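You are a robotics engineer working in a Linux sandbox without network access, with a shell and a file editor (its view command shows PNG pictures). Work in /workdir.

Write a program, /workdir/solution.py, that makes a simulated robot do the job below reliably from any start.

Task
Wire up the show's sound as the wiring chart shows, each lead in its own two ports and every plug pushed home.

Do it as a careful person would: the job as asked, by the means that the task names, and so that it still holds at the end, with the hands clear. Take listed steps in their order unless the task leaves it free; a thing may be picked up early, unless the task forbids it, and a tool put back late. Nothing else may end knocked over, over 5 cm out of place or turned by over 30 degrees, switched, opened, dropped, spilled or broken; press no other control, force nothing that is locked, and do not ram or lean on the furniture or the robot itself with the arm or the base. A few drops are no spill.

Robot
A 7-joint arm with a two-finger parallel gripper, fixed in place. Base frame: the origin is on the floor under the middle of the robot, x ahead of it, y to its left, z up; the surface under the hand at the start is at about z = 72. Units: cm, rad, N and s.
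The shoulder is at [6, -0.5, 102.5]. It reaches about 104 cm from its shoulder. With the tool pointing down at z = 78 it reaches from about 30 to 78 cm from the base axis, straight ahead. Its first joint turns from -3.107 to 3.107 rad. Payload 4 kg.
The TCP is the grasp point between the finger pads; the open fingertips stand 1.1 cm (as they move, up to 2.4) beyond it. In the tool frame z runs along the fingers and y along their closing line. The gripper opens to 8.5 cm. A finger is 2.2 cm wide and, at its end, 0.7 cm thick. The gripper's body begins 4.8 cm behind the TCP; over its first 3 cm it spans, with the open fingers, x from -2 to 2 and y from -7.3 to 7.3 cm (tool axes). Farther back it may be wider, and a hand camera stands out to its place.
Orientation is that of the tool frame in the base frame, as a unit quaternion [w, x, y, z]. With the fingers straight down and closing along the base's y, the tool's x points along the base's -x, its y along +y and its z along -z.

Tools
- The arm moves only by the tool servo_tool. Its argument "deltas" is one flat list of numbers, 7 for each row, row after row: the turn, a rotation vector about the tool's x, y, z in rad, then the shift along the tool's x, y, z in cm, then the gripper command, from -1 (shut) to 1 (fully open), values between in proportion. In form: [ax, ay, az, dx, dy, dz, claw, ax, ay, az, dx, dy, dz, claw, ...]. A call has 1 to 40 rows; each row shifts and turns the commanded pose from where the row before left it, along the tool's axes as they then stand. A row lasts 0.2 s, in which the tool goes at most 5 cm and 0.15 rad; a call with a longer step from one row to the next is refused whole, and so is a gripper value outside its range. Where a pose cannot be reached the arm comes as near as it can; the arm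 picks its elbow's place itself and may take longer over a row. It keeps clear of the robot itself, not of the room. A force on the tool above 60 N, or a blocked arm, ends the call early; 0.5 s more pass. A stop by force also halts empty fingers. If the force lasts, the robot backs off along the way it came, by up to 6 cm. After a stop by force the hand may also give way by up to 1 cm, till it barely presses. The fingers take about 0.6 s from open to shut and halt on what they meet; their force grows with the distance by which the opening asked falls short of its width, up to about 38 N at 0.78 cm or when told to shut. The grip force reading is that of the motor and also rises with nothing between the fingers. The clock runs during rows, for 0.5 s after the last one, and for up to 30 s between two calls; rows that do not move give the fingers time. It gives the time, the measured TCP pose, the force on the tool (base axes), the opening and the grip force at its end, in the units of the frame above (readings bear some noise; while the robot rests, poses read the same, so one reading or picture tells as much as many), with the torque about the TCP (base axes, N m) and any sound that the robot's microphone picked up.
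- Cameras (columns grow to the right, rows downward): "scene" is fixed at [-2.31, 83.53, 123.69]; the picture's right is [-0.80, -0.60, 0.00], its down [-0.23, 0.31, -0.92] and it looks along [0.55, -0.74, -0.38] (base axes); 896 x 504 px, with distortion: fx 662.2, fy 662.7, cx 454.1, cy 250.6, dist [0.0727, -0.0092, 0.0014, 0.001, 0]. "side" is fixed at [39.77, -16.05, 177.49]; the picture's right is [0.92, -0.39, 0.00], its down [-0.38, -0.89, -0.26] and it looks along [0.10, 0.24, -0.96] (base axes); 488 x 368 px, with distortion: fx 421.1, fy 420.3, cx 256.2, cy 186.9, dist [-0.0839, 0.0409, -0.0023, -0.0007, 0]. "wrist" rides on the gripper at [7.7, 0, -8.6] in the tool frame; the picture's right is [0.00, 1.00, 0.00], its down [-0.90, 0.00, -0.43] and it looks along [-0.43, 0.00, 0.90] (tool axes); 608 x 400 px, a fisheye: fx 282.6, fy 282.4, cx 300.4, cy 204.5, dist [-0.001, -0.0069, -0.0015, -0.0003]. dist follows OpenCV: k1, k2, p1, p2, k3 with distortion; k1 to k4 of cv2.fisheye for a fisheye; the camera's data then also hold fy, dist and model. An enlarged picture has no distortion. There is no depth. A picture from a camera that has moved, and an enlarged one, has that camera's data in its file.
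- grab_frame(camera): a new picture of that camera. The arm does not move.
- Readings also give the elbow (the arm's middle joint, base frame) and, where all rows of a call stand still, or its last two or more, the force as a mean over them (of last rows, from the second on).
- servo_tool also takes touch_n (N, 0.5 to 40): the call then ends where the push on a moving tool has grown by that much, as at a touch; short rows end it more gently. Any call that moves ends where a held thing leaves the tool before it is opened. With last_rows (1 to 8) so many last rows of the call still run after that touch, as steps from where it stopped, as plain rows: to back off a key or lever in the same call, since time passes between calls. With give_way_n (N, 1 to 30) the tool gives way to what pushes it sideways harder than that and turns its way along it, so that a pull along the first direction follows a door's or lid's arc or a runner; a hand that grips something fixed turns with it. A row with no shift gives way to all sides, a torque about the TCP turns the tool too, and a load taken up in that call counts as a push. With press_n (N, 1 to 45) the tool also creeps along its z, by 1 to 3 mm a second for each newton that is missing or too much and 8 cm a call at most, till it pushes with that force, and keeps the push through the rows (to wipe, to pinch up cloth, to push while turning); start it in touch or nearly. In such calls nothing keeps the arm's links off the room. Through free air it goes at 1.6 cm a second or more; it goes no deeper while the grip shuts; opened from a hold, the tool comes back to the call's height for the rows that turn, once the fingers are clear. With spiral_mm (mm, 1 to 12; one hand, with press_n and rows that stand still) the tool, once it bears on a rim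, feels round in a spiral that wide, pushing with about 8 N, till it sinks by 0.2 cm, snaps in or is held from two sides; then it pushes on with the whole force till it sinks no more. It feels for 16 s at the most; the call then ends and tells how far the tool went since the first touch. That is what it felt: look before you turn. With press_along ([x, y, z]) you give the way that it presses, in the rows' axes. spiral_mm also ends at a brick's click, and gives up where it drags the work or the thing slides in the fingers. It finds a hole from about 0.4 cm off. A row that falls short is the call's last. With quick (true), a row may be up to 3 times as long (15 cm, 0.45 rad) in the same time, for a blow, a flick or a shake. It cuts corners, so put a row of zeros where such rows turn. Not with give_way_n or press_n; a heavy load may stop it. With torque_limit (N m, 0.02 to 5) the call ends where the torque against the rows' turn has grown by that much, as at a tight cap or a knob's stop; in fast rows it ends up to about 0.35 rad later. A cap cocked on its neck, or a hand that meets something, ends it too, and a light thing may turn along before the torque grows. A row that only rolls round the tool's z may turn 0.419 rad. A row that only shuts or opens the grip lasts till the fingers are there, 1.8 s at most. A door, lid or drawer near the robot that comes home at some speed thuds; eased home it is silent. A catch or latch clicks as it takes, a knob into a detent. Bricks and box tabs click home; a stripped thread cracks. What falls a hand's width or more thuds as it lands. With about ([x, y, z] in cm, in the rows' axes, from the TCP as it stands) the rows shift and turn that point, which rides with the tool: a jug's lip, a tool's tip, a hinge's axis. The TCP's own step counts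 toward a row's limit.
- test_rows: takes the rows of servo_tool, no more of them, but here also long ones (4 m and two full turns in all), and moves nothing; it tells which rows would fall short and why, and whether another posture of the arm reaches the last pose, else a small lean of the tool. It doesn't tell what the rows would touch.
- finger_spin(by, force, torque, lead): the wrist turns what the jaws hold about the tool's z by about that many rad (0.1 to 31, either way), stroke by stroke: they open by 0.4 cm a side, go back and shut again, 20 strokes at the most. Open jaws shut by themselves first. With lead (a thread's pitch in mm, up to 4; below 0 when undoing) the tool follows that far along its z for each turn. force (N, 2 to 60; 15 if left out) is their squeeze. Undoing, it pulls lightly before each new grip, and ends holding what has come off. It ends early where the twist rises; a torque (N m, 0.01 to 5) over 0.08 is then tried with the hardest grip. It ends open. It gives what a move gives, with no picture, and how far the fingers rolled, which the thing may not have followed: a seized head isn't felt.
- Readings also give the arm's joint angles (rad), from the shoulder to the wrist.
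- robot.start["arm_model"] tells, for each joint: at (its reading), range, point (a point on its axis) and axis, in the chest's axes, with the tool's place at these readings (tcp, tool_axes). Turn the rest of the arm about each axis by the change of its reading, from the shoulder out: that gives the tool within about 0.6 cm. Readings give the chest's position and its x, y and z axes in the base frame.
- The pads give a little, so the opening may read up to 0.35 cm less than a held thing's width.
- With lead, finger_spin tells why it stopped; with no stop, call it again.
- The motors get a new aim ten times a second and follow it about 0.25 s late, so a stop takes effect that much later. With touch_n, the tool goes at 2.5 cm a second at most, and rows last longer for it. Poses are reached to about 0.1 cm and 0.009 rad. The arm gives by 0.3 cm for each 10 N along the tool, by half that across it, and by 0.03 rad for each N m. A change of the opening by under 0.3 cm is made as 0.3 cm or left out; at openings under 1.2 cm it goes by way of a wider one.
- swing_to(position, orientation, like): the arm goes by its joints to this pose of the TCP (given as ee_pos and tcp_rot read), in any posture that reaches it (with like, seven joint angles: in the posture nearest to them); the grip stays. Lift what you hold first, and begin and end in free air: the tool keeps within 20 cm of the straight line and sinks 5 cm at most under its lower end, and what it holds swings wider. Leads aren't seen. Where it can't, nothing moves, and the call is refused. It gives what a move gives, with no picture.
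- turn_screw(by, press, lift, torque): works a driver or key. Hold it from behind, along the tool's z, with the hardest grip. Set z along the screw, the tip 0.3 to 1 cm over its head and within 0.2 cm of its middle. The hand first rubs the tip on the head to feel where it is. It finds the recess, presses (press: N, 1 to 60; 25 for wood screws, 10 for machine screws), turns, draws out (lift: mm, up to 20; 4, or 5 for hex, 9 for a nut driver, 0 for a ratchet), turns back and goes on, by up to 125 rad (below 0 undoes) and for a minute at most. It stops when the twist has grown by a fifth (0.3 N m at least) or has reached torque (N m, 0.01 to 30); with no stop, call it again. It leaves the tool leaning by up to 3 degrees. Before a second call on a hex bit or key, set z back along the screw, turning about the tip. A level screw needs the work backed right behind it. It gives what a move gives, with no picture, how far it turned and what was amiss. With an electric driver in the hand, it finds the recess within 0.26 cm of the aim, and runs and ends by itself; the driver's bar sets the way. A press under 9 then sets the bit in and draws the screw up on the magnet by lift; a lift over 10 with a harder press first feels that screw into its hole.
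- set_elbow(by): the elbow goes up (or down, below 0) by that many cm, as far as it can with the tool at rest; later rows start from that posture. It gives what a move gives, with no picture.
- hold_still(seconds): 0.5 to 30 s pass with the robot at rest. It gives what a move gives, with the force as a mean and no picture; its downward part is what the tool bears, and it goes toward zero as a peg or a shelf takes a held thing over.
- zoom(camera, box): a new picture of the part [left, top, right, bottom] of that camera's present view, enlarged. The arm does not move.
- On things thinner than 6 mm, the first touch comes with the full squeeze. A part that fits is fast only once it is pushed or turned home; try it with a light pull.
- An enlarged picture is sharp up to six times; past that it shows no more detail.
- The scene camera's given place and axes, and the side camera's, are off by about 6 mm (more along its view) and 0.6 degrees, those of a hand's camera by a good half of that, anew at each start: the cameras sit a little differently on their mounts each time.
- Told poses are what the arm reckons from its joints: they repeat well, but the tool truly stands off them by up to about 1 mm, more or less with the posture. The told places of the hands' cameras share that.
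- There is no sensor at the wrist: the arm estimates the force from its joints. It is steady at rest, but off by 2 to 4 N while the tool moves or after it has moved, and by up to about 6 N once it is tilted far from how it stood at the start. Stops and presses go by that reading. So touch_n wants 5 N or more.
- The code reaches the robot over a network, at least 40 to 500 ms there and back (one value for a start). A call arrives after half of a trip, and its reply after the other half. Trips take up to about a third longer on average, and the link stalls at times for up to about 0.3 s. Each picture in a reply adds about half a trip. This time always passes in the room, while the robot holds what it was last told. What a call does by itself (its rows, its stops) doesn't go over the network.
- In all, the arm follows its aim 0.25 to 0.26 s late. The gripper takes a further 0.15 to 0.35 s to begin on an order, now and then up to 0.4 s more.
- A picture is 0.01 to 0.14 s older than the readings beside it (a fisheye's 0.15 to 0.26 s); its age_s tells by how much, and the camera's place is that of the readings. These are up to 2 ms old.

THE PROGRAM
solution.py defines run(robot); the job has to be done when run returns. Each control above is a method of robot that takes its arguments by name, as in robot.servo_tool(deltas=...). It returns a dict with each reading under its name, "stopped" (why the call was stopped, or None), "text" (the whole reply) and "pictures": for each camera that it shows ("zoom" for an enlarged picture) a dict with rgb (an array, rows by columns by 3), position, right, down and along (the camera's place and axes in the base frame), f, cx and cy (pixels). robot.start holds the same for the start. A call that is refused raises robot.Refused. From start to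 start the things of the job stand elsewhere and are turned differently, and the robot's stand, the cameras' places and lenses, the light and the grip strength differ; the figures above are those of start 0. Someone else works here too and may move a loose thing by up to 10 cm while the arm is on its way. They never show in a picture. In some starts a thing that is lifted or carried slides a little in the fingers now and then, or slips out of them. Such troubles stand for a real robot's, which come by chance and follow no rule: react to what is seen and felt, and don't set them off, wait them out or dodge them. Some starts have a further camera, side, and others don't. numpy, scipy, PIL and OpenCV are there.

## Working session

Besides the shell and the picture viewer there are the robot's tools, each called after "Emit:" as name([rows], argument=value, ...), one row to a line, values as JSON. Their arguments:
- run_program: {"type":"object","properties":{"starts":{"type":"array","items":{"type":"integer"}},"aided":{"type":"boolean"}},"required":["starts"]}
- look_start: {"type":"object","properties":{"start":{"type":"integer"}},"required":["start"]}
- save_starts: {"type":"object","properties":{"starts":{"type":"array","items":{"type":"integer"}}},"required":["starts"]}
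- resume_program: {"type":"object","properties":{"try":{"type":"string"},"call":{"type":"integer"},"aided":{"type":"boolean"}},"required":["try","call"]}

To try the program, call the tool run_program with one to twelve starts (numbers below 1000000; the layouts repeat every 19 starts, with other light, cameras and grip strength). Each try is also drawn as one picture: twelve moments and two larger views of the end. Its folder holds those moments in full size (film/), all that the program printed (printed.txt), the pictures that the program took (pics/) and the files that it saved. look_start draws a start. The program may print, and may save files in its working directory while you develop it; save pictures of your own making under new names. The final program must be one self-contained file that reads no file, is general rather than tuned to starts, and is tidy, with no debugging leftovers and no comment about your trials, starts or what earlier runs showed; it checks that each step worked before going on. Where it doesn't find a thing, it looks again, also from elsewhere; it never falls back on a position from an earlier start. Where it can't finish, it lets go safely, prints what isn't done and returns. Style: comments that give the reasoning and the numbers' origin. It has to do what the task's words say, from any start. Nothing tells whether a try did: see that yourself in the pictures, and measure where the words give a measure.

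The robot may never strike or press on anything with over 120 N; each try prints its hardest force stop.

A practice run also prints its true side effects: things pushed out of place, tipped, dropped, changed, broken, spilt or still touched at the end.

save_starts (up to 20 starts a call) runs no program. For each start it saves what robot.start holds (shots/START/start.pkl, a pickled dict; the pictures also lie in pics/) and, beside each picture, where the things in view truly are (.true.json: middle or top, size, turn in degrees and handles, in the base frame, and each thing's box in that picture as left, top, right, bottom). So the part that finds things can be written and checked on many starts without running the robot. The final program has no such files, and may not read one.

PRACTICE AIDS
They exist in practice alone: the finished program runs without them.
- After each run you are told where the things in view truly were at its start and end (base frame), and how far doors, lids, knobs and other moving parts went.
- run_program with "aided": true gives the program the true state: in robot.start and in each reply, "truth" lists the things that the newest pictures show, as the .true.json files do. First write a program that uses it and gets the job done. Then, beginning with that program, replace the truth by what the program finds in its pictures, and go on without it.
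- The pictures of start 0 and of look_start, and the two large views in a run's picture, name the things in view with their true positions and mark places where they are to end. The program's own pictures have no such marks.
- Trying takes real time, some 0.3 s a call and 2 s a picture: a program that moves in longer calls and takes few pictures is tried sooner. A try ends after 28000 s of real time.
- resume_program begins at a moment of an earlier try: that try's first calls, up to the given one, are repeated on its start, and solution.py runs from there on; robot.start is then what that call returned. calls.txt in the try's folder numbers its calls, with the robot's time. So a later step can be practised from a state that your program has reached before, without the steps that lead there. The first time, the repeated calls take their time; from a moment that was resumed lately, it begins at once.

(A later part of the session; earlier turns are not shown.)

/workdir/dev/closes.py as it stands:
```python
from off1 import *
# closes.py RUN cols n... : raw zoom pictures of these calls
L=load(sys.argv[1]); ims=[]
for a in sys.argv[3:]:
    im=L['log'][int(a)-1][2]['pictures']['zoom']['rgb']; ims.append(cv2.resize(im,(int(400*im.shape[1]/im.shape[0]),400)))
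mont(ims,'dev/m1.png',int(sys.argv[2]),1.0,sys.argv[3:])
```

View /workdir/dev/m1.png

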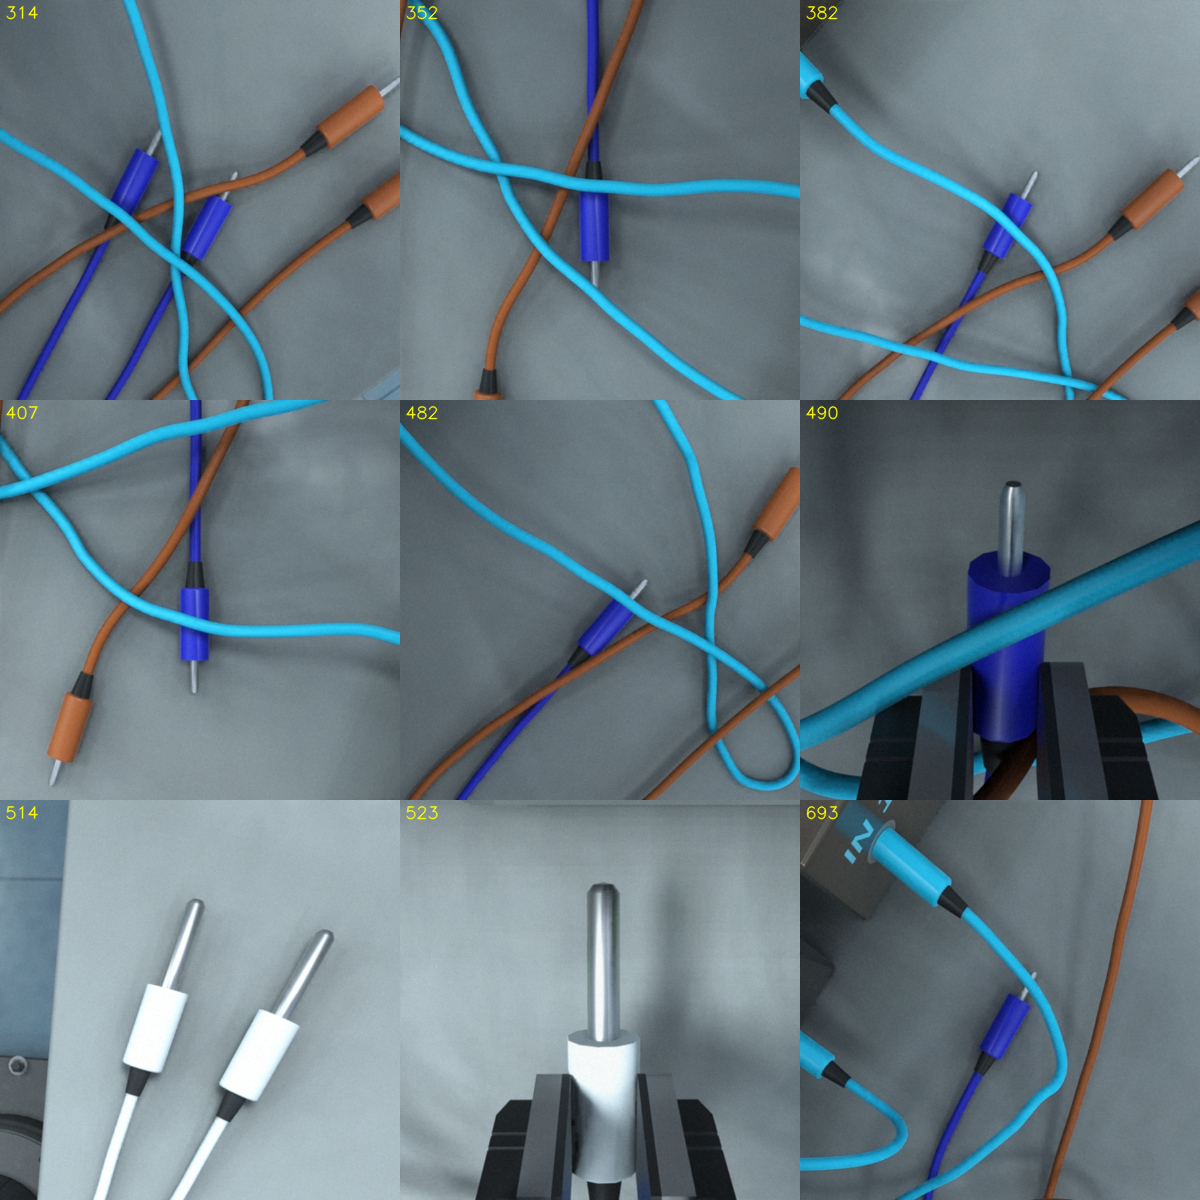

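```bash
cd /workdir; sed -i 's/im=L\[.log.\]\[int(a)-1\]\[2\]\[.pictures.\]\[.zoom.\]\[.rgb.\];/im=bgr(L["log"][int(a)-1][2]["pictures"]["zoom"]["rgb"]);/' dev/closes.py; awk '/^  #519 /,/^  #528 /' runs/018_start10/debug.txt | cut -c1-170; echo ......; awk '/^  #693 /,/^  #701 /' runs/018_start10/debug.txt | cut -c1-230;  awk '/^  #627 /,/^  #650 /' runs/018_start10/debug.txt | cut -c1-430 | grep -v zoom
```

```text
  #519 servo t=767/1021 [-24.17  -6.73   0.55] [78. 13.  9.] F[-1.  0. -0.] o=2.33 q=[-1.4  0.7 -0.4  2.5 -0.2 -0.   1. ]  stops so far: 1, the hardest at 60 N
  #520 servo t=768/1022 [-24.17  -6.73   0.55] [78. 13.  9.] F[-1.  0. -0.] o=1.41 q=[-1.4  0.7 -0.4  2.5 -0.2 -0.   1. ]  stops so far: 1, the hardest at 60 N
  #522 servo t=773/1032 [ -6.33 -20.24   3.78] [ 0. 13.  0.] F[ 0. -1. -1.] o=1.41 q=[-1.2  0.5  0.2  2.3 -0.6  0.1  0.4]  stops so far: 1, the hardest at 60 N
  #523 zoom
HOLD 0.74015504 change 0.21 tilt 13.14 [1.61 0.   0.16]
PUTBACK the port can't be reached with the plug held like this
  #525 servo t=778/1044 [-24.1   -6.65   1.06] [78. 13.  9.] F[-0.  1. -2.] o=1.41 q=[-1.4  0.7 -0.4  2.4 -0.1  0.   0.9]  stops so far: 1, the hardest at 60 N
  #526 servo t=779/1046 [-24.1   -6.65   1.07] [78. 13.  9.] F[-1.  1. -2.] o=2.81 q=[-1.4  0.7 -0.4  2.4 -0.1  0.   0.9]  stops so far: 1, the hardest at 60 N
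  #527 servo t=781/1048 [-23.4   -8.42   7.78] [78. 13.  9.] F[-0.  0. -3.] o=2.81 q=[-1.5  0.5 -0.6  2.4 -0.1  0.3  0.9]  stops so far: 1, the hardest at 60 N
TROUBLE the port can't be reached with the plug held like this
  #529 servo t=784/1053 [-18.   -31.06  27.17] [-0. -0. -0.] F[-1.  0. -1.] o=2.81 q=[-1.9 -0.1 -0.2  2.  -0.   1.2  0.1]  stops so far: 1, the hardest at 60 N
  #530 zoom
  #532 servo t=788/1057 [-19.96  -2.06  25.98] [-0. 10.  0.] F[ 0. -1. -1.] o=2.81 q=[-1.3  0.2 -0.8  1.9  0.3  1.1 -1.2]  stops so far: 1, the hardest at 60 N
  #534 servo t=789/1058 [-19.96  -2.07  25.99] [-0. 10.  0.] F[ 0. -1. -1.] o=2.81 q=[-1.3  0.1 -0.8  1.9  0.3  1.1 -1.2]  stops so far: 1, the hardest at 60 N
  #535 swing t=791/1060 [-20.01  -2.06  26.11] [-0. 10.  0.] F[ 0. -1. -2.] o=2.81 q=[-0.8  0.1 -0.3  1.9  0.2  1.  -1.1]  stops so far: 1, the hardest at 60 N
  #536 servo t=793/1060 [-19.94  -2.03  26.03] [ 0. 10.  0.] F[ 1. -2. -1.] o=2.81 q=[-0.9  0.1 -0.3  1.9  0.2  1.  -1.1]  stops so far: 1, the hardest at 60 N
  #537 zoom
  #539 servo t=796/1064 [-19.98  26.89  26.  ] [-0. 10.  0.] F[ 0. -0. -1.] o=2.81 q=[-0.4  0.7 -0.3  1.   0.3  1.4 -1.4]  stops so far: 1, the hardest at 60 N
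  #540 zoom
SCAN r(-13.7 17.6 -84 0.99) b(-24.3 8.4 -100 0.95) b(-20.5 11.1 -112 0.75) w(-24.1 -6.4 75 1.00) w(-20.5 -7.1 77 1.00)
  #542 servo t=800/1070 [-22.1  -14.42  16.18] [77. -0.  0.] F[ 0. -0. -1.] o=2.81 q=[-1.8  0.2 -0.9  2.3  0.2  0.8  0.5]  stops so far: 1, the hardest at 60 N
  #543 zoom
GRASP white RECORDER A [-20.43  -7.07] [-20.56  -7.55   0.48] [77.34 13.    6.  ] 2.4 cost 0.86
  #545 servo t=802/1073 [-19.89  -7.76   7.49] [77. 13.  6.] F[ 0. -1. -0.] o=2.41 q=[-1.7  0.5 -0.7  2.3  0.3  0.3  0.5]  stops so far: 1, the hardest at 60 N
  #546 servo t=804/1074 [-20.44  -7.68   2.08] [77. 13.  6.] F[ 1.  1. -1.] o=2.41 q=[-1.4  0.7 -0.5  2.4  0.4  0.1  0.4]  stops so far: 1, the hardest at 60 N
  #547 servo t=806/1075 [-20.59  -7.62   0.47] [77. 13.  6.] F[ 0.  0. -2.] o=2.41 q=[-1.4  0.7 -0.4  2.4  0.4  0.   0.4]  stops so far: 1, the hardest at 60 N
  #548 servo t=807/1076 [-20.57  -7.63   0.48] [77. 13.  6.] F[-0.  1. -2.] o=1.44 q=[-1.4  0.7 -0.4  2.4  0.4  0.   0.4]  stops so far: 1, the hardest at 60 N
  #550 servo t=811/1086 [ -6.48 -20.38   3.71] [ 0. 13. -5.] F[ 0.  0. -1.] o=1.44 q=[-1.   0.6  0.3  2.3 -0.1  0.1 -0.3]  stops so far: 1, the hardest at 60 N
  #551 zoom
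HOLD 0.7533447 change 0.14 tilt 13.35 [1.86 0.   0.14]
  #552 servo t=813/1090 [ -5.11 -20.41   3.6 ] [ 0. 13. -5.] F[-1. -0. -1.] o=1.44 q=[-1.   0.6  0.3  2.3 -0.1  0.1 -0.3]  stops so far: 1, the hardest at 60 N
  #553 servo t=819/1104 [ -1.82 -20.42   3.79] [-0.  2. -5.] F[-13.  -0.   1.] o=1.44 q=[-1.2  0.7  0.2  2.  -0.1  0.5 -0.2] {'press_n': 32, 'spiral_mm': 3} the tool went
  #554 servo t=820/1105 [ -1.81 -20.41   3.79] [-0.  2. -5.] F[-1. -1. -2.] o=2.81 q=[-1.2  0.7  0.2  2.  -0.1  0.5 -0.2]  stops so far: 1, the hardest at 60 N
  #555 servo t=822/1106 [ -2.55 -19.77  10.75] [ 0.  2. -5.] F[ 0. -1. -3.] o=2.81 q=[-1.1  0.5  0.3  1.9 -0.   0.7 -0.2]  stops so far: 1, the hardest at 60 N
  #557 servo t=824/1107 [-11.48 -20.45  16.04] [-0. 10. -0.] F[ 1. -0. -1.] o=2.81 q=[-1.   0.1  0.3  2.3  0.   0.6 -0.3]  stops so far: 1, the hardest at 60 N
  #558 zoom
GAP RECORDER A 0.03 0.8467413
  #560 servo t=826/1109 [-17.86 -31.12  27.16] [ 0. -0. -0.] F[ 0.  0. -0.] o=2.81 q=[-1.2 -0.1  0.4  2.1  0.   1.2  0. ]  stops so far: 1, the hardest at 60 N
  #561 zoom
  #563 servo t=830/1112 [-19.97  -2.11  26.03] [ 0. 10.  0.] F[ 0. -1. -1.] o=2.81 q=[-0.7  0.1 -0.1  1.9  0.2  1.  -1.1]  stops so far: 1, the hardest at 60 N
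  #564 zoom
  #566 servo t=833/1115 [-20.    26.85  26.05] [ 0. 10.  0.] F[ 0. -1. -2.] o=2.81 q=[-0.4  0.7 -0.2  1.   0.3  1.4 -1.4]  stops so far: 1, the hardest at 60 N
  #567 zoom
SCAN r(-13.6 17.6 -83 0.99) b(-24.3 8.4 -100 0.93) b(-20.5 11.2 -113 0.72) w(-24.2 -6.9 78 1.00)
costs white 2.7 ('barrel', np.float64(0.9))
  #569 servo t=838/1119 [-26.22 -12.63  15.44] [94. 10. 15.] F[-1.  1. -0.] o=2.81 q=[-2.1  0.5 -1.3  2.2  0.3  0.9  0.7]  stops so far: 1, the hardest at 60 N
  #570 servo t=839/1120 [-26.26 -12.5   15.44] [94. 10. 15.] F[-0.  1. -1.] o=2.81 q=[-2.1  0.5 -1.3  2.2  0.3  0.9  0.7]  stops so far: 1, the hardest at 60 N
  #571 zoom
SHIFT barrel white [-24.18  -6.86] 78.7 at [-24.13  -6.79   0.07] [78.41  0.    4.  ] behind 0.0 cost 0.89 by [3. 2.] 45.0
  #573 servo t=842/1122 [-23.66  -6.89   7.05] [79. -0.  4.] F[-1. -1. -2.] o=1.81 q=[-1.3  0.5 -0.7  2.3  0.6  0.6  0. ]  stops so far: 1, the hardest at 60 N
  #574 servo t=843/1123 [-24.05  -6.86   1.68] [79. -0.  4.] F[-0. -2. -1.] o=1.81 q=[-1.2  0.7 -0.5  2.3  0.7  0.4 -0.1]  stops so far: 1, the hardest at 60 N
  #575 servo t=845/1124 [-24.12  -6.75   0.13] [79. -0.  4.] F[-1. -1.  4.] o=1.81 q=[-1.1  0.7 -0.4  2.3  0.8  0.3 -0.2]  stops so far: 1, the hardest at 60 N
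  #576 servo t=846/1125 [-24.12  -6.75   0.12] [79. -0.  4.] F[-1. -2.  6.] o=1.81 q=[-1.1  0.7 -0.4  2.3  0.8  0.3 -0.2]  stops so far: 1, the hardest at 60 N
  #577 servo t=848/1127 [-24.01  -6.79   0.12] [78. -0.  3.] F[ 1. -1.  6.] o=1.41 q=[-1.1  0.7 -0.4  2.3  0.8  0.3 -0.2]  stops so far: 1, the hardest at 60 N
  #579 servo t=851/1134 [-21.12  -4.81   0.22] [123.  -0.   4.] F[ 1. -0.  0.] o=1.41 q=[-1.3  0.8 -0.7  2.2  0.9  0.6  0.4] {'touch_n': 15} stops so far: 1, the hardest 
  #580 servo t=853/1136 [-21.11  -4.8    0.24] [123.  -0.   4.] F[ 1. -0.  0.] o=2.15 q=[-1.3  0.8 -0.7  2.2  0.9  0.6  0.4]  stops so far: 1, the hardest at 60 N
  #581 servo t=854/1137 [-20.61  -4.49   7.28] [123.  -0.   4.] F[ 0.  1. -2.] o=2.15 q=[-1.4  0.7 -0.9  2.1  0.7  0.8  0.6]  stops so far: 1, the hardest at 60 N
  #583 servo t=859/1140 [-17.83 -31.04  27.23] [ 0. -0. -0.] F[ 0.  0. -1.] o=2.15 q=[-2.4 -0.1 -0.7  2.  -0.1  1.2  0.2]  stops so far: 1, the hardest at 60 N
  #584 zoom
  #586 servo t=862/1143 [-19.98  -2.07  26.06] [ 0. 10. -0.] F[ 1. -1. -3.] o=2.15 q=[-2.6 -0.3 -1.7  1.9 -0.3  1.1 -0.5]  stops so far: 1, the hardest at 60 N
  #588 servo t=864/1143 [-19.98  -2.08  26.06] [ 0. 10. -0.] F[ 1. -1. -3.] o=2.15 q=[-2.6 -0.3 -1.7  1.9 -0.3  1.1 -0.5]  stops so far: 1, the hardest at 60 N
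  #589 swing t=869/1146 [-19.98  -2.07  26.03] [-0. 10.  0.] F[ 0. -1. -1.] o=2.15 q=[-0.9  0.1 -0.3  1.9  0.2  1.  -1.1]  stops so far: 1, the hardest at 60 N
  #590 servo t=871/1147 [-19.97  -2.08  26.11] [ 0. 10. -0.] F[ 0. -1. -2.] o=2.15 q=[-0.9  0.1 -0.3  1.9  0.2  1.  -1.1]  stops so far: 1, the hardest at 60 N
  #591 zoom
  #593 servo t=874/1150 [-20.1   26.91  26.02] [ 0. 10. -0.] F[ 1. -1. -1.] o=2.15 q=[-0.4  0.7 -0.3  1.   0.3  1.4 -1.4]  stops so far: 1, the hardest at 60 N
  #594 servo t=875/1150 [-19.94  26.87  26.17] [ 0. 10.  0.] F[ 1. -1. -1.] o=2.15 q=[-0.4  0.7 -0.3  1.   0.3  1.4 -1.4]  stops so far: 1, the hardest at 60 N
  #595 zoom
SCAN r(-13.6 17.6 -83 0.99) b(-24.3 8.4 -100 0.95) b(-20.5 11.1 -112 0.73) w(-21.2 -4.6 103 1.00)
  #597 servo t=880/1154 [-19.82  -9.86  15.09] [103.  10.  -0.] F[ 0.  0. -2.] o=2.15 q=[-2.1  0.5 -1.3  2.2  0.5  0.7  0.7]  stops so far: 1, the hardest at 60 N
  #598 zoom
GRASP white MIXER A [-21.14  -4.57] [-21.03  -5.06   0.45] [103.31  17.     3.  ] 2.4 cost 0.21
  #600 servo t=882/1156 [-20.6   -4.96   7.48] [103.  17.   3.] F[-0. -1. -1.] o=2.48 q=[-1.8  0.7 -1.   2.3  0.7  0.4  0.5]  stops so far: 1, the hardest at 60 N
  #601 servo t=884/1157 [-20.91  -5.01   2.12] [103.  17.   3.] F[ 0. -1. -3.] o=2.48 q=[-1.6  0.8 -0.7  2.3  0.8  0.2  0.5]  stops so far: 1, the hardest at 60 N
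  #602 servo t=885/1158 [-20.95  -5.05   0.49] [103.  17.   3.] F[-0. -0. -1.] o=2.48 q=[-1.5  0.8 -0.6  2.3  0.9  0.1  0.4]  stops so far: 1, the hardest at 60 N
  #603 servo t=886/1159 [-20.94  -5.05   0.49] [103.  17.   3.] F[-0. -0. -1.] o=1.44 q=[-1.5  0.8 -0.6  2.3  0.9  0.1  0.4]  stops so far: 1, the hardest at 60 N
  #605 servo t=891/1171 [-6.33 -3.05  3.86] [ 0. 17.  0.] F[ 0. -0. -1.] o=1.41 q=[-0.6  0.6  0.3  2.1  0.   0.2 -0.7]  stops so far: 1, the hardest at 60 N
  #606 zoom
HOLD 0.7307142 change 0.16 tilt 16.78 [1.77 0.   0.25]
  #607 servo t=893/1175 [-4.97 -3.03  3.76] [ 0. 17.  0.] F[ 1. -1. -2.] o=1.41 q=[-0.6  0.7  0.3  2.1  0.   0.2 -0.7]  stops so far: 1, the hardest at 60 N
  #608 servo t=898/1186 [-1.78 -3.15  3.79] [ 0. 10. -1.] F[-12.  -2.   0.] o=1.41 q=[-0.8  0.7  0.2  1.9 -0.   0.5 -0.6] {'press_n': 32, 'spiral_mm': 3} the tool went si
  #609 servo t=900/1187 [-1.75 -3.14  3.8 ] [ 0. 10. -1.] F[-1. -1. -1.] o=2.81 q=[-0.8  0.7  0.2  1.9 -0.   0.5 -0.6]  stops so far: 1, the hardest at 60 N
  #610 servo t=901/1188 [-3.42 -2.94 10.69] [ 0. 10. -1.] F[ 0.  0. -2.] o=2.81 q=[-0.8  0.5  0.2  1.9 -0.   0.6 -0.6]  stops so far: 1, the hardest at 60 N
  #612 servo t=903/1190 [-11.42  -3.06  16.11] [-0. 10. -0.] F[ 1. -1. -1.] o=2.81 q=[-0.6  0.3  0.3  2.   0.   0.7 -0.8]  stops so far: 1, the hardest at 60 N
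  #613 zoom
GAP MIXER A 0.06 0.8573281
  #615 servo t=907/1192 [-17.94 -30.9   27.33] [ 0. -0. -0.] F[-0. -0. -0.] o=2.81 q=[-1.  -0.1  0.6  2.1  0.1  1.2 -0. ]  stops so far: 1, the hardest at 60 N
  #616 servo t=908/1193 [-17.93 -31.05  27.22] [ 0. -0. -0.] F[-0. -0. -0.] o=2.81 q=[-1.  -0.1  0.6  2.1  0.1  1.2 -0. ]  stops so far: 1, the hardest at 60 N
  #617 zoom
  #619 servo t=911/1196 [-19.92  -2.09  26.05] [-0. 10. -0.] F[-1. -1. -1.] o=2.81 q=[-0.6  0.1  0.   1.9  0.2  1.  -1.1]  stops so far: 1, the hardest at 60 N
  #620 zoom
  #622 servo t=914/1198 [-19.8   26.84  26.  ] [-0. 10. -0.] F[ 1. -0. -1.] o=2.81 q=[-0.3  0.7 -0.   1.   0.2  1.4 -1.3]  stops so far: 1, the hardest at 60 N
  #623 servo t=916/1199 [-19.95  26.93  26.08] [-0. 10.  0.] F[ 1. -1. -2.] o=2.81 q=[-0.3  0.7 -0.   1.   0.2  1.4 -1.3]  stops so far: 1, the hardest at 60 N
  #624 zoom
SCAN r(-13.6 17.6 -83 0.98) b(-24.3 8.4 -100 0.95) b(-20.5 11.2 -113 0.70)
  #626 servo t=919/1202 [-28.25  11.48  15.04] [-34.  10.   0.] F[ 1. -0. -2.] o=2.81 q=[-0.2  0.5  0.1  1.8  0.2  1.  -2. ]  stops so far: 1, the hardest at 60 N
  #627 zoom
GRASP blue GUEST OUT [-24.29   8.38] [-24.19   8.88   0.35] [-100.98   17.      0.  ] 2.2 cost 1.11
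  #629 servo t=922/1204 [-24.15   8.96   7.35] [-101.   17.    0.] F[-1. -1.  0.] o=2.18 q=[-0.2  0.8  0.3  1.6 -0.2  1.1 -2.7]  stops so far: 1, the hardest at 60 N
  #630 servo t=924/1205 [-24.19   8.9    1.89] [-101.   17.    0.] F[-0.  1. -1.] o=2.18 q=[-0.2  0.9  0.3  1.6 -0.2  1.  -2.7]  stops so far: 1, the hardest at 60 N
  #631 servo t=926/1206 [-24.2    8.98   0.36] [-101.   17.    0.] F[1. 1. 1.] o=2.18 q=[-0.2  0.9  0.3  1.6 -0.2  1.  -2.7]  stops so far: 1, the hardest at 60 N
  #632 servo t=927/1208 [-24.2    8.99   0.39] [-101.   17.    0.] F[0. 1. 0.] o=1.18 q=[-0.2  0.9  0.3  1.6 -0.2  1.  -2.7]  stops so far: 1, the hardest at 60 N
  #634 servo t=932/1227 [-4.87 28.07  3.87] [-0. 17. -0.] F[-1.  0. -2.] o=1.15 q=[-0.5  1.  -0.   1.   0.3  0.9 -1.3]  stops so far: 1, the hardest at 60 N
  #635 servo t=933/1229 [-4.95 27.98  3.76] [-0. 17.  0.] F[-0.  1. -1.] o=1.15 q=[-0.5  1.  -0.   1.1  0.3  0.9 -1.3]  stops so far: 1, the hardest at 60 N
  #636 zoom
HOLD 0.6257209 change 0.13 tilt 16.84 [2.1  0.   0.32]
  #637 servo t=935/1233 [-3.88 28.    3.63] [-0. 17.  0.] F[ 1. -0. -0.] o=1.15 q=[-0.5  1.1 -0.   1.   0.3  0.9 -1.3]  stops so far: 1, the hardest at 60 N
  #638 servo t=953/1291 [-2.48 27.86  3.66] [-0. 15. -1.] F[-8. -0.  0.] o=1.15 q=[-0.5  1.1 -0.   0.9  0.3  1.  -1.2] {'press_n': 32, 'spiral_mm': 3} the tool went since
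NOSNAP [-0.37 -0.09 -0.13]
  #639 servo t=954/1295 [-2.48 27.87  3.67] [-0. 15. -1.] F[-1. -0. -0.] o=2.55 q=[-0.5  1.1 -0.   0.9  0.3  1.  -1.2]  stops so far: 1, the hardest at 60 N
  #640 servo t=956/1298 [-4.25 27.68 10.04] [-0. 15. -2.] F[ 1. -1. -1.] o=2.55 q=[-0.5  1.  -0.   0.9  0.3  1.1 -1.2]  stops so far: 1, the hardest at 60 N
  #642 servo t=958/1299 [-11.05  27.63  15.67] [-0. 11. -1.] F[-0. -1. -2.] o=2.55 q=[-0.5  0.9 -0.   1.   0.2  1.2 -1.2]  stops so far: 1, the hardest at 60 N
  #643 servo t=960/1300 [-11.4   27.94  16.15] [ 0. 10.  0.] F[-0. -0. -3.] o=2.55 q=[-0.5  0.9 -0.   1.   0.2  1.2 -1.2]  stops so far: 1, the hardest at 60 N
  #644 zoom
GAP GUEST OUT 0.45 0.7212379
  #646 servo t=962/1302 [-5.13 28.03 10.05] [-0. 23.  0.] F[ 0. -1. -2.] o=2.55 q=[-0.4  0.9  0.1  1.1  0.4  1.  -1.3]  stops so far: 1, the hardest at 60 N
  #647 servo t=964/1303 [-2.37 27.99  3.6 ] [-0. 23.  0.] F[-0. -1. -1.] o=2.55 q=[-0.4  1.1  0.1  1.1  0.4  0.9 -1.3]  stops so far: 1, the hardest at 60 N
  #648 servo t=965/1307 [-2.41 27.92  3.61] [-0. 23. -0.] F[-1. -2. -1.] o=1.18 q=[-0.4  1.1  0.1  1.1  0.4  0.9 -1.3]  stops so far: 1, the hardest at 60 N
  #649 servo t=975/1334 [-1.68 27.87  3.58] [-1. 11. -3.] F[-13.  -2.   0.] o=1.15 q=[-0.6  1.2 -0.   0.7  0.2  1.2 -1.1] {'press_n': 45, 'spiral_mm': 3} the tool went si
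AGAIN True
  #650 servo t=976/1336 [-1.68 27.87  3.58] [-1. 11. -3.] F[-1. -1. -1.] o=2.37 q=[-0.6  1.2 -0.   0.7  0.2  1.2 -1.1]  stops so far: 1, the hardest at 60 N
  #651 servo t=978/1338 [-3.58 28.25 10.35] [-1. 11. -3.] F[ 0. -0. -3.] o=2.37 q=[-0.5  1.1 -0.   0.7  0.2  1.3 -1.1]  stops so far: 1, the hardest at 60 N
  #653 servo t=980/1339 [-11.4   27.83  16.01] [ 0. 10. -0.] F[ 0. -0. -1.] o=2.37 q=[-0.4  0.9 -0.   1.   0.2  1.2 -1.2]  stops so far: 1, the hardest at 60 N
  #654 zoom
GAP GUEST OUT 0.03 0.70758027
  #656 servo t=982/1342 [-19.98  26.87  25.99] [ 0. 10. -0.] F[ 1. -1. -1.] o=2.37 q=[-0.3  0.7 -0.   1.   0.2  1.4 -1.3]  stops so far: 1, the hardest at 60 N
  #657 zoom
  #659 servo t=986/1345 [-19.9   -2.11  26.07] [ 0. 10. -0.] F[ 0.  0. -2.] o=2.37 q=[-0.6  0.1  0.   1.9  0.2  1.  -1.1]  stops so far: 1, the hardest at 60 N
  #660 zoom
  #662 servo t=989/1347 [-17.86 -31.03  27.16] [ 0.  0. -0.] F[-1.  0. -1.] o=2.37 q=[-1.  -0.1  0.6  2.1  0.1  1.2 -0. ]  stops so far: 1, the hardest at 60 N
  #663 zoom
SCAN r(-13.6 17.6 -83 0.99) b(-19.9 12.8 -94 0.96)
  #665 servo t=994/1351 [-24.52  15.87  15.  ] [-34.  10.   0.] F[ 1. -1. -0.] o=2.37 q=[-0.2  0.6  0.1  1.6  0.2  1.  -1.9]  stops so far: 1, the hardest at 60 N
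< truncated lines 133-319 >
... the hardest at 60 N
  #720 servo t=1073/1453 [-9.28 20.49  1.79] [-7. -0. -0.] F[-0.  0. -1.] o=0.00 q=[-0.8  1.  -0.5  1.2  0.5  1.  -1.4]  stops so far: 1, the hardest at 60 N
  #721 servo t=1075/1457 [-9.28 20.57  0.45] [-7. -0.  0.] F[-0. -1.  4.] o=0.00 q=[-0.8  1.1 -0.5  1.2  0.5  1.  -1.4]  stops so far: 1, the hardest at 60 N
  #722 servo t=1076/1460 [-9.27 20.57  0.44] [-7. -0.  0.] F[ 0. -1.  5.] o=0.00 q=[-0.8  1.1 -0.5  1.2  0.5  1.  -1.4]  stops so far: 1, the hardest at 60 N
  #724 servo t=1080/1474 [-14.99  15.72   0.44] [-7.  0.  0.] F[3. 2. 4.] o=0.00 q=[-0.8  0.9 -0.5  1.6  0.6  0.8 -1.6] {'touch_n': 15} stops so far: 1, the hardest at 60 N
  #725 servo t=1081/1481 [-15.21  15.51   7.11] [-7. -0. -0.] F[ 1. -1. -2.] o=0.00 q=[-0.9  0.8 -0.5  1.5  0.5  0.9 -1.5]  stops so far: 1, the hardest at 60 N
  #727 servo t=1084/1486 [-26.39  36.2   25.25] [-0. 19. 14.] F[ 1. -1. -1.] o=0.00 q=[-0.3  0.7 -0.4  1.1  0.7  1.2 -1.8]  stops so far: 1, the hardest at 60 N
  #728 servo t=1086/1487 [-26.29  36.24  25.74] [ 0. 20. 15.] F[ 1. -0. -2.] o=0.00 q=[-0.3  0.7 -0.4  1.1  0.7  1.2 -1.8]  stops so far: 1, the hardest at 60 N
  #729 zoom
  #731 servo t=1089/1489 [-26.33  10.92  25.2 ] [-0. 20.  0.] F[ 0.  0. -1.] o=0.00 q=[-0.5  0.3 -0.5  1.7  0.6  1.1 -1.8]  stops so far: 1, the hardest at 60 N
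  #732 zoom
  #734 servo t=1092/1492 [-26.39 -15.35  25.58] [ -0.  20. -15.] F[ 1.  0. -2.] o=0.00 q=[-0.7 -0.1 -0.4  2.2  0.4  1.2 -1.4]  stops so far: 1, the hardest at 60 N
  #735 servo t=1093/1493 [-26.26 -15.34  25.76] [  0.  20. -15.] F[ 1.  0. -3.] o=0.00 q=[-0.7 -0.1 -0.4  2.2  0.4  1.2 -1.4]  stops so far: 1, the hardest at 60 N
  #736 zoom
  #738 servo t=1096/1497 [-24.5  -39.02  29.44] [ 0. 10. 15.] F[ 1.  1. -2.] o=0.00 q=[-0.4 -1.   0.8  2.1  0.5  1.6 -0.5]  stops so far: 1, the hardest at 60 N
  #740 servo t=1098/1498 [-24.49 -39.02  29.45] [ 0. 10. 15.] F[ 1.  1. -2.] o=0.00 q=[-0.4 -1.   0.8  2.1  0.5  1.6 -0.5]  stops so far: 1, the hardest at 60 N
  #741 swing t=1105/1503 [-24.46 -38.94  29.46] [ 0. 10. 15.] F[ 1. -2. -1.] o=0.00 q=[-2.4 -0.2  0.1  2.1 -0.3  1.3  1. ]  stops so far: 1, the hardest at 60 N
  #742 servo t=1107/1504 [-24.46 -38.95  29.46] [ 0. 10. 15.] F[ 1. -2. -1.] o=0.00 q=[-2.4 -0.2  0.1  2.1 -0.3  1.3  1. ]  stops so far: 1, the hardest at 60 N
  #743 zoom
SCAN r(-11.7 8.6 -98 0.98)
costs red 2.31 ('barrel', np.float64(1.91))
  #745 servo t=1112/1509 [-12.27   3.13  15.03] [82. 10. -0.] F[ 1.  1. -1.] o=0.00 q=[-1.3  0.5 -0.6  1.9  0.3  0.7  0.4]  stops so far: 1, the hardest at 60 N
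  #746 zoom
SHIFT barrel red [-11.66   8.6 ] -98.08 at [-11.74   7.75  -0.05] [84.  0.  0.] behind -0.7 cost 1.84 by [ 1. -4.] 30.0
  #748 servo t=1114/1511 [-11.67   7.64   6.86] [84.  0. -0.] F[ 0. -1. -1.] o=1.59 q=[-1.   0.7 -0.5  1.7  0.5  0.8  0.2]  stops so far: 1, the hardest at 60 N
  #749 servo t=1116/1514 [-11.64   7.65   1.5 ] [84.  0. -0.] F[ 1. -0. -2.] o=1.59 q=[-1.   0.8 -0.4  1.7  0.5  0.7  0.2]  stops so far: 1, the hardest at 60 N
  #750 servo t=1117/1518 [-11.68   7.67   0.06] [84.  0. -0.] F[ 2. -2.  2.] o=1.59 q=[-1.   0.9 -0.4  1.7  0.5  0.7  0.2]  stops so far: 1, the hardest at 60 N
  #751 servo t=1118/1520 [-11.67   7.67   0.06] [84.  0. -0.] F[ 1. -3.  5.] o=1.59 q=[-1.   0.9 -0.4  1.7  0.5  0.7  0.2]  stops so far: 1, the hardest at 60 N
  #752 servo t=1120/1523 [-11.68   7.73   0.09] [84.  0. -0.] F[ 0. -2.  5.] o=1.15 q=[-1.   0.9 -0.4  1.7  0.5  0.7  0.2]  stops so far: 1, the hardest at 60 N
  #754 servo t=1124/1532 [-10.63   3.64   0.11] [114.  -0.   0.] F[ 1.  0. -1.] o=1.15 q=[-1.1  0.9 -0.5  1.8  0.7  0.7  0.6] {'touch_n': 15} stops so far: 1, the hardest at 60 N
  #755 servo t=1125/1534 [-10.64   3.65   0.08] [114.  -0.   0.] F[ 1.  0. -1.] o=2.04 q=[-1.1  0.9 -0.5  1.8  0.7  0.7  0.6]  stops so far: 1, the hardest at 60 N
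  #756 servo t=1127/1536 [-10.65   3.6    7.16] [114.  -0.  -0.] F[ 0.  0. -2.] o=2.04 q=[-1.2  0.7 -0.6  1.8  0.6  0.8  0.7]  stops so far: 1, the hardest at 60 N
  #758 servo t=1131/1539 [-26.33  36.12  25.94] [-0. 20. 15.] F[ 0. -0. -3.] o=2.04 q=[-0.1  0.7  0.1  1.1  0.3  1.1 -1.6]  stops so far: 1, the hardest at 60 N
  #759 servo t=1133/1540 [-26.31  36.25  25.74] [ 0. 20. 15.] F[ 0.  0. -3.] o=2.04 q=[-0.1  0.7  0.1  1.1  0.3  1.1 -1.6]  stops so far: 1, the hardest at 60 N
  #760 zoom
  #762 servo t=1136/1542 [-26.27  10.9   25.27] [ 0. 20. -0.] F[ 1.  0. -3.] o=2.04 q=[-0.1  0.3  0.1  1.8  0.4  1.1 -1.6]  stops so far: 1, the hardest at 60 N
  #763 zoom
  #765 servo t=1139/1545 [-26.21 -15.38  25.73] [  0.  20. -15.] F[ 1.  1. -2.] o=2.04 q=[-0.2 -0.1  0.1  2.2  0.4  1.2 -1.5]  stops so far: 1, the hardest at 60 N
  #766 zoom
  #768 servo t=1142/1547 [-24.32 -38.99  29.48] [-0. 10. 15.] F[ 1.  0. -2.] o=2.04 q=[-0.3 -1.1  0.7  2.1  0.6  1.7 -0.7]  stops so far: 1, the hardest at 60 N
  #769 servo t=1143/1548 [-24.48 -39.01  29.47] [-0. 10. 15.] F[ 1.  1. -2.] o=2.04 q=[-0.3 -1.1  0.7  2.1  0.6  1.7 -0.7]  stops so far: 1, the hardest at 60 N
  #771 servo t=1144/1549 [-24.48 -39.01  29.47] [-0. 10. 15.] F[ 1.  1. -2.] o=2.04 q=[-0.3 -1.1  0.7  2.1  0.6  1.7 -0.7]  stops so far: 1, the hardest at 60 N
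  #772 swing t=1152/1552 [-24.43 -38.96  29.42] [-0. 10. 15.] F[ 0.  1. -2.] o=2.04 q=[-2.4 -0.2  0.1  2.1 -0.3  1.3  1. ]  stops so far: 1, the hardest at 60 N
  #773 servo t=1153/1553 [-24.45 -38.97  29.54] [ 0. 10. 15.] F[ 1.  1. -2.] o=2.04 q=[-2.4 -0.2  0.1  2.1 -0.3  1.3  1. ]  stops so far: 1, the hardest at 60 N
  #774 zoom
SCAN r(-10.7 4.4 -83 0.99)
  #776 servo t=1158/1557 [-14.17   8.79  15.26] [-54.  10.   0.] F[ 1.  0. -2.] o=2.04 q=[-3.  -1.  -1.7  1.6 -0.9  1.4 -1.1]  stops so far: 1, the hardest at 60 N
  #777 servo t=1159/1558 [-13.93   8.73  15.06] [-54.  10.   0.] F[ 1.  0. -1.] o=2.04 q=[-3.  -1.  -1.7  1.6 -0.9  1.4 -1.1]  stops so far: 1, the hardest at 60 N
  #778 zoom
GRASP red MIXER IN 2 [-10.75   4.42] [-10.79   4.91   0.35] [-85.22  17.     0.  ] 2.2 cost 0.21
  #779 test: would fall short: row 2, 3, 4, 5 (row 2: joint 1 at its end (1 is at the shoulder); short by 1.3 cm and 0.087 rad; another posture of the arm reaches the last pose)
  #780 test: would fall short: row 2, 3, 4, 5 (row 2: joint 1 at its end (1 is at the shoulder); short by 0.8 cm and 0.07 rad; another posture of the arm reaches the last pose)
  #781 test: would fall short: row 3, 4, 5, 6 (row 3: joint 1 at its end (1 is at the shoulder); short by 1.7 cm and 0.087 rad; another posture of the arm reaches the last pose)
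  #782 test: would fall short: row 3, 4, 5, 6 (row 3: joint 1 at its end (1 is at the shoulder); short by 0.8 cm and 0.087 rad; another posture of the arm reaches the last pose)
  #783 servo t=1161/1560 [-13.97   8.79  26.04] [-54.  10.   0.] F[ 1. -0. -2.] o=2.04 q=[-3.1 -0.9 -1.6  1.4 -0.7  1.6 -1.2]  stops so far: 1, the hardest at 60 N
  #784 swing t=1168/1563 [-14.99   4.89  27.98] [-85.   0.   0.] F[-0. -0. -1.] o=2.04 q=[-0.7  0.3  0.1  1.5 -0.   1.3 -2.3]  stops so far: 1, the hardest at 60 N
  #786 servo t=1170/1565 [-10.92   4.95   7.32] [-85.  17.  -0.] F[ 2. -0. -1.] o=2.04 q=[-0.6  0.8  0.1  1.5  0.1  1.1 -2.5]  stops so far: 1, the hardest at 60 N
  #787 servo t=1172/1565 [-10.77   4.91   7.4 ] [-85.  17.  -0.] F[ 1. -0. -1.] o=2.04 q=[-0.6  0.8  0.1  1.5  0.1  1.1 -2.5]  stops so far: 1, the hardest at 60 N
  #788 servo t=1174/1567 [-10.76   4.95   2.01] [-85.  17.   0.] F[ 1.  1. -0.] o=2.04 q=[-0.6  0.9  0.1  1.5  0.1  1.  -2.5]  stops so far: 1, the hardest at 60 N
  #789 servo t=1175/1570 [-10.74   4.98   0.37] [-85.  17.   0.] F[0. 1. 0.] o=2.04 q=[-0.6  0.9  0.1  1.5  0.1  0.9 -2.5]  stops so far: 1, the hardest at 60 N
  #790 servo t=1176/1572 [-10.74   4.98   0.38] [-85.  17.   0.] F[0. 1. 0.] o=1.18 q=[-0.6  0.9  0.1  1.5  0.1  0.9 -2.5]  stops so far: 1, the hardest at 60 N
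  #792 servo t=1181/1586 [-4.83  7.41  3.91] [-0. 17.  0.] F[ 1.  0. -2.] o=1.15 q=[-0.8  0.7 -0.1  1.8  0.7  0.5 -1.5]  stops so far: 1, the hardest at 60 N
  #793 zoom
HOLD 0.7025899 change 0.03 tilt 17.43 [1.93 0.   0.38]
  #794 servo t=1183/1591 [-3.62  7.42  3.87] [-0. 18.  0.] F[ 1.  0. -1.] o=1.15 q=[-0.8  0.8 -0.1  1.8  0.7  0.5 -1.5]  stops so far: 1, the hardest at 60 N
  #795 servo t=1188/1603 [-1.92  7.26  3.76] [ 0.  7. -2.] F[-13.  -2.   1.] o=1.15 q=[-1.   0.8 -0.3  1.5  0.5  0.8 -1.1] {'press_n': 32, 'spiral_mm': 3} the tool went since the first touch: [0.03, -1.44, 0.09] | heard: snap | st
  #796 servo t=1189/1604 [-1.91  7.26  3.77] [ 0.  7. -2.] F[-1.  0. -2.] o=2.55 q=[-1.   0.8 -0.3  1.5  0.5  0.8 -1.1]  stops so far: 1, the hardest at 60 N
  #797 servo t=1191/1605 [-3.25  7.48 10.69] [ 0.  7. -2.] F[ 0.  0. -2.] o=2.55 q=[-1.   0.7 -0.3  1.5  0.4  0.9 -1.1]  stops so far: 1, the hardest at 60 N
  #799 servo t=1193/1606 [-11.41   7.27  16.07] [ 0. 10. -0.] F[ 1.  0. -1.] o=2.55 q=[-0.9  0.5 -0.4  1.7  0.4  0.9 -1.3]  stops so far: 1, the hardest at 60 N
  #800 zoom
GAP MIXER IN 2 0.0 0.78422546
  #802 servo t=1196/1609 [-12.    37.4   16.45] [15. 10. 15.] F[ 2. -0. -2.] o=2.55 q=[-0.6  0.9 -0.5  0.9  0.4  1.  -1.1]  stops so far: 1, the hardest at 60 N
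  #803 zoom
GAP HOST OUT 0.0 0.7195483
  #805 servo t=1198/1611 [-11.45  27.91  16.13] [-0. 10.  0.] F[-1. -1. -0.] o=2.55 q=[-0.6  0.9 -0.3  1.   0.4  1.3 -1.3]  stops so far: 1, the hardest at 60 N
  #806 zoom
GAP GUEST OUT 0.0 0.7155755
  #808 servo t=1200/1613 [-11.42  19.83  16.09] [-0. 10.  0.] F[ 1.  0. -1.] o=2.55 q=[-0.7  0.7 -0.3  1.3  0.4  1.1 -1.3]  stops so far: 1, the hardest at 60 N
  #809 zoom
GAP STOVE OUT 0.0 0.78343236
  #811 servo t=1202/1616 [-11.39  11.66  16.05] [-0. 10.  0.] F[ 1. -0. -1.] o=2.55 q=[-0.8  0.6 -0.4  1.6  0.4  0.9 -1.3]  stops so far: 1, the hardest at 60 N
  #812 zoom
GAP MIXER IN 1 0.06 0.8165778
  #814 servo t=1204/1617 [-11.39   7.28  16.09] [-0. 10.  0.] F[ 1.  0. -2.] o=2.55 q=[-0.9  0.5 -0.4  1.7  0.4  0.9 -1.3]  stops so far: 1, the hardest at 60 N
  #815 zoom
GAP MIXER IN 2 0.0 0.77100694
  #817 servo t=1206/1620 [-11.45   2.88  16.02] [-0. 10.  0.] F[ 1. -0. -2.] o=2.55 q=[-1.   0.4 -0.4  1.8  0.4  0.8 -1.2]  stops so far: 1, the hardest at 60 N
  #818 zoom
GAP MIXER IN 3 0.03 0.7462928
  #820 servo t=1208/1622 [-11.39  -3.19  16.04] [-0. 10.  0.] F[ 0. -0. -1.] o=2.55 q=[-1.1  0.4 -0.4  2.   0.4  0.7 -1.1]  stops so far: 1, the hardest at 60 N
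  #821 zoom
GAP MIXER A 0.0 0.8529345
  #823 servo t=1210/1624 [-11.4   -7.57  16.03] [-0. 10.  0.] F[-1. -0. -2.] o=2.55 q=[-1.2  0.3 -0.4  2.1  0.3  0.7 -1. ]  stops so far: 1, the hardest at 60 N
  #824 zoom
GAP MIXER B 0.03 0.7054214
  #826 servo t=1212/1626 [-11.35 -11.89  16.  ] [-0. 10.  0.] F[ 0. -1. -1.] o=2.55 q=[-1.3  0.2 -0.4  2.1  0.3  0.7 -0.8]  stops so far: 1, the hardest at 60 N
  #827 zoom
GAP MIXER MON 0.0 0.7958727
  #829 servo t=1214/1629 [-11.4  -20.48  16.  ] [-0. 10.  0.] F[ 1.  1. -2.] o=2.55 q=[-1.6  0.2 -0.3  2.2  0.2  0.6 -0.5]  stops so far: 1, the hardest at 60 N
  #830 zoom
GAP RECORDER A 0.0 0.8347465
  #832 servo t=1216/1631 [-11.39 -25.27  16.03] [-0. 10.  0.] F[-0.  1. -2.] o=2.55 q=[-1.8  0.1 -0.3  2.3  0.1  0.6 -0.3]  stops so far: 1, the hardest at 60 N
  #833 zoom
GAP RECORDER B 0.0 0.7747651
  #835 servo t=1218/1633 [-11.41 -35.86  15.96] [-0. 10.  0.] F[ 0. -1. -1.] o=2.55 q=[-2.1  0.2 -0.2  2.2 -0.   0.6  0.3]  stops so far: 1, the hardest at 60 N
  #836 servo t=1220/1634 [-11.44 -35.81  16.11] [-0. 10.  0.] F[ 1. -1. -1.] o=2.55 q=[-2.1  0.2 -0.2  2.3 -0.   0.6  0.3]  stops so far: 1, the hardest at 60 N
  #837 zoom
GAP SPEAKER IN 0.03 0.8165227
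  #838 servo t=1221/1635 [-11.44 -35.82  25.04] [-0. 10.  0.] F[-1. -1. -2.] o=2.55 q=[-2.1 -0.  -0.2  2.1 -0.1  0.9  0.3]  stops so far: 1, the hardest at 60 N
GRASP blue GUEST OUT [-24.29   8.38] [-24.19   8.88   0.35] [-100.98   17.      0.  ] 2.2 cost 1.11
  #629 servo t=922/1204 [-24.15   8.96   7.35] [-101.   17.    0.] F[-1. -1.  0.] o=2.18 q=[-0.2  0.8  0.3  1.6 -0.2  1.1 -2.7]  stops so far: 1, the hardest at 60 N
  #630 servo t=924/1205 [-24.19   8.9    1.89] [-101.   17.    0.] F[-0.  1. -1.] o=2.18 q=[-0.2  0.9  0.3  1.6 -0.2  1.  -2.7]  stops so far: 1, the hardest at 60 N
  #631 servo t=926/1206 [-24.2    8.98   0.36] [-101.   17.    0.] F[1. 1. 1.] o=2.18 q=[-0.2  0.9  0.3  1.6 -0.2  1.  -2.7]  stops so far: 1, the hardest at 60 N
  #632 servo t=927/1208 [-24.2    8.99   0.39] [-101.   17.    0.] F[0. 1. 0.] o=1.18 q=[-0.2  0.9  0.3  1.6 -0.2  1.  -2.7]  stops so far: 1, the hardest at 60 N
  #634 servo t=932/1227 [-4.87 28.07  3.87] [-0. 17. -0.] F[-1.  0. -2.] o=1.15 q=[-0.5  1.  -0.   1.   0.3  0.9 -1.3]  stops so far: 1, the hardest at 60 N
  #635 servo t=933/1229 [-4.95 27.98  3.76] [-0. 17.  0.] F[-0.  1. -1.] o=1.15 q=[-0.5  1.  -0.   1.1  0.3  0.9 -1.3]  stops so far: 1, the hardest at 60 N
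HOLD 0.6257209 change 0.13 tilt 16.84 [2.1  0.   0.32]
  #637 servo t=935/1233 [-3.88 28.    3.63] [-0. 17.  0.] F[ 1. -0. -0.] o=1.15 q=[-0.5  1.1 -0.   1.   0.3  0.9 -1.3]  stops so far: 1, the hardest at 60 N
  #638 servo t=953/1291 [-2.48 27.86  3.66] [-0. 15. -1.] F[-8. -0.  0.] o=1.15 q=[-0.5  1.1 -0.   0.9  0.3  1.  -1.2] {'press_n': 32, 'spiral_mm': 3} the tool went since the first touch: [0.02, -0.3, -0.06] | stops so far: 1, the hardest at 60 N
NOSNAP [-0.37 -0.09 -0.13]
  #639 servo t=954/1295 [-2.48 27.87  3.67] [-0. 15. -1.] F[-1. -0. -0.] o=2.55 q=[-0.5  1.1 -0.   0.9  0.3  1.  -1.2]  stops so far: 1, the hardest at 60 N
  #640 servo t=956/1298 [-4.25 27.68 10.04] [-0. 15. -2.] F[ 1. -1. -1.] o=2.55 q=[-0.5  1.  -0.   0.9  0.3  1.1 -1.2]  stops so far: 1, the hardest at 60 N
  #642 servo t=958/1299 [-11.05  27.63  15.67] [-0. 11. -1.] F[-0. -1. -2.] o=2.55 q=[-0.5  0.9 -0.   1.   0.2  1.2 -1.2]  stops so far: 1, the hardest at 60 N
  #643 servo t=960/1300 [-11.4   27.94  16.15] [ 0. 10.  0.] F[-0. -0. -3.] o=2.55 q=[-0.5  0.9 -0.   1.   0.2  1.2 -1.2]  stops so far: 1, the hardest at 60 N
GAP GUEST OUT 0.45 0.7212379
  #646 servo t=962/1302 [-5.13 28.03 10.05] [-0. 23.  0.] F[ 0. -1. -2.] o=2.55 q=[-0.4  0.9  0.1  1.1  0.4  1.  -1.3]  stops so far: 1, the hardest at 60 N
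  #647 servo t=964/1303 [-2.37 27.99  3.6 ] [-0. 23.  0.] F[-0. -1. -1.] o=2.55 q=[-0.4  1.1  0.1  1.1  0.4  0.9 -1.3]  stops so far: 1, the hardest at 60 N
  #648 servo t=965/1307 [-2.41 27.92  3.61] [-0. 23. -0.] F[-1. -2. -1.] o=1.18 q=[-0.4  1.1  0.1  1.1  0.4  0.9 -1.3]  stops so far: 1, the hardest at 60 N
  #649 servo t=975/1334 [-1.68 27.87  3.58] [-1. 11. -3.] F[-13.  -2.   0.] o=1.15 q=[-0.6  1.2 -0.   0.7  0.2  1.2 -1.1] {'press_n': 45, 'spiral_mm': 3} the tool went since the first touch: [0.06, -1.19, 0.11] | heard: snap | stops so far: 1, the hardest at 60 N | stopped in row 3: it sank and bears again, or is held from two sides; the commanded pose is now the measured one
AGAIN True
  #650 servo t=976/1336 [-1.68 27.87  3.58] [-1. 11. -3.] F[-1. -1. -1.] o=2.37 q=[-0.6  1.2 -0.   0.7  0.2  1.2 -1.1]  stops so far: 1, the hardest at 60 N
```

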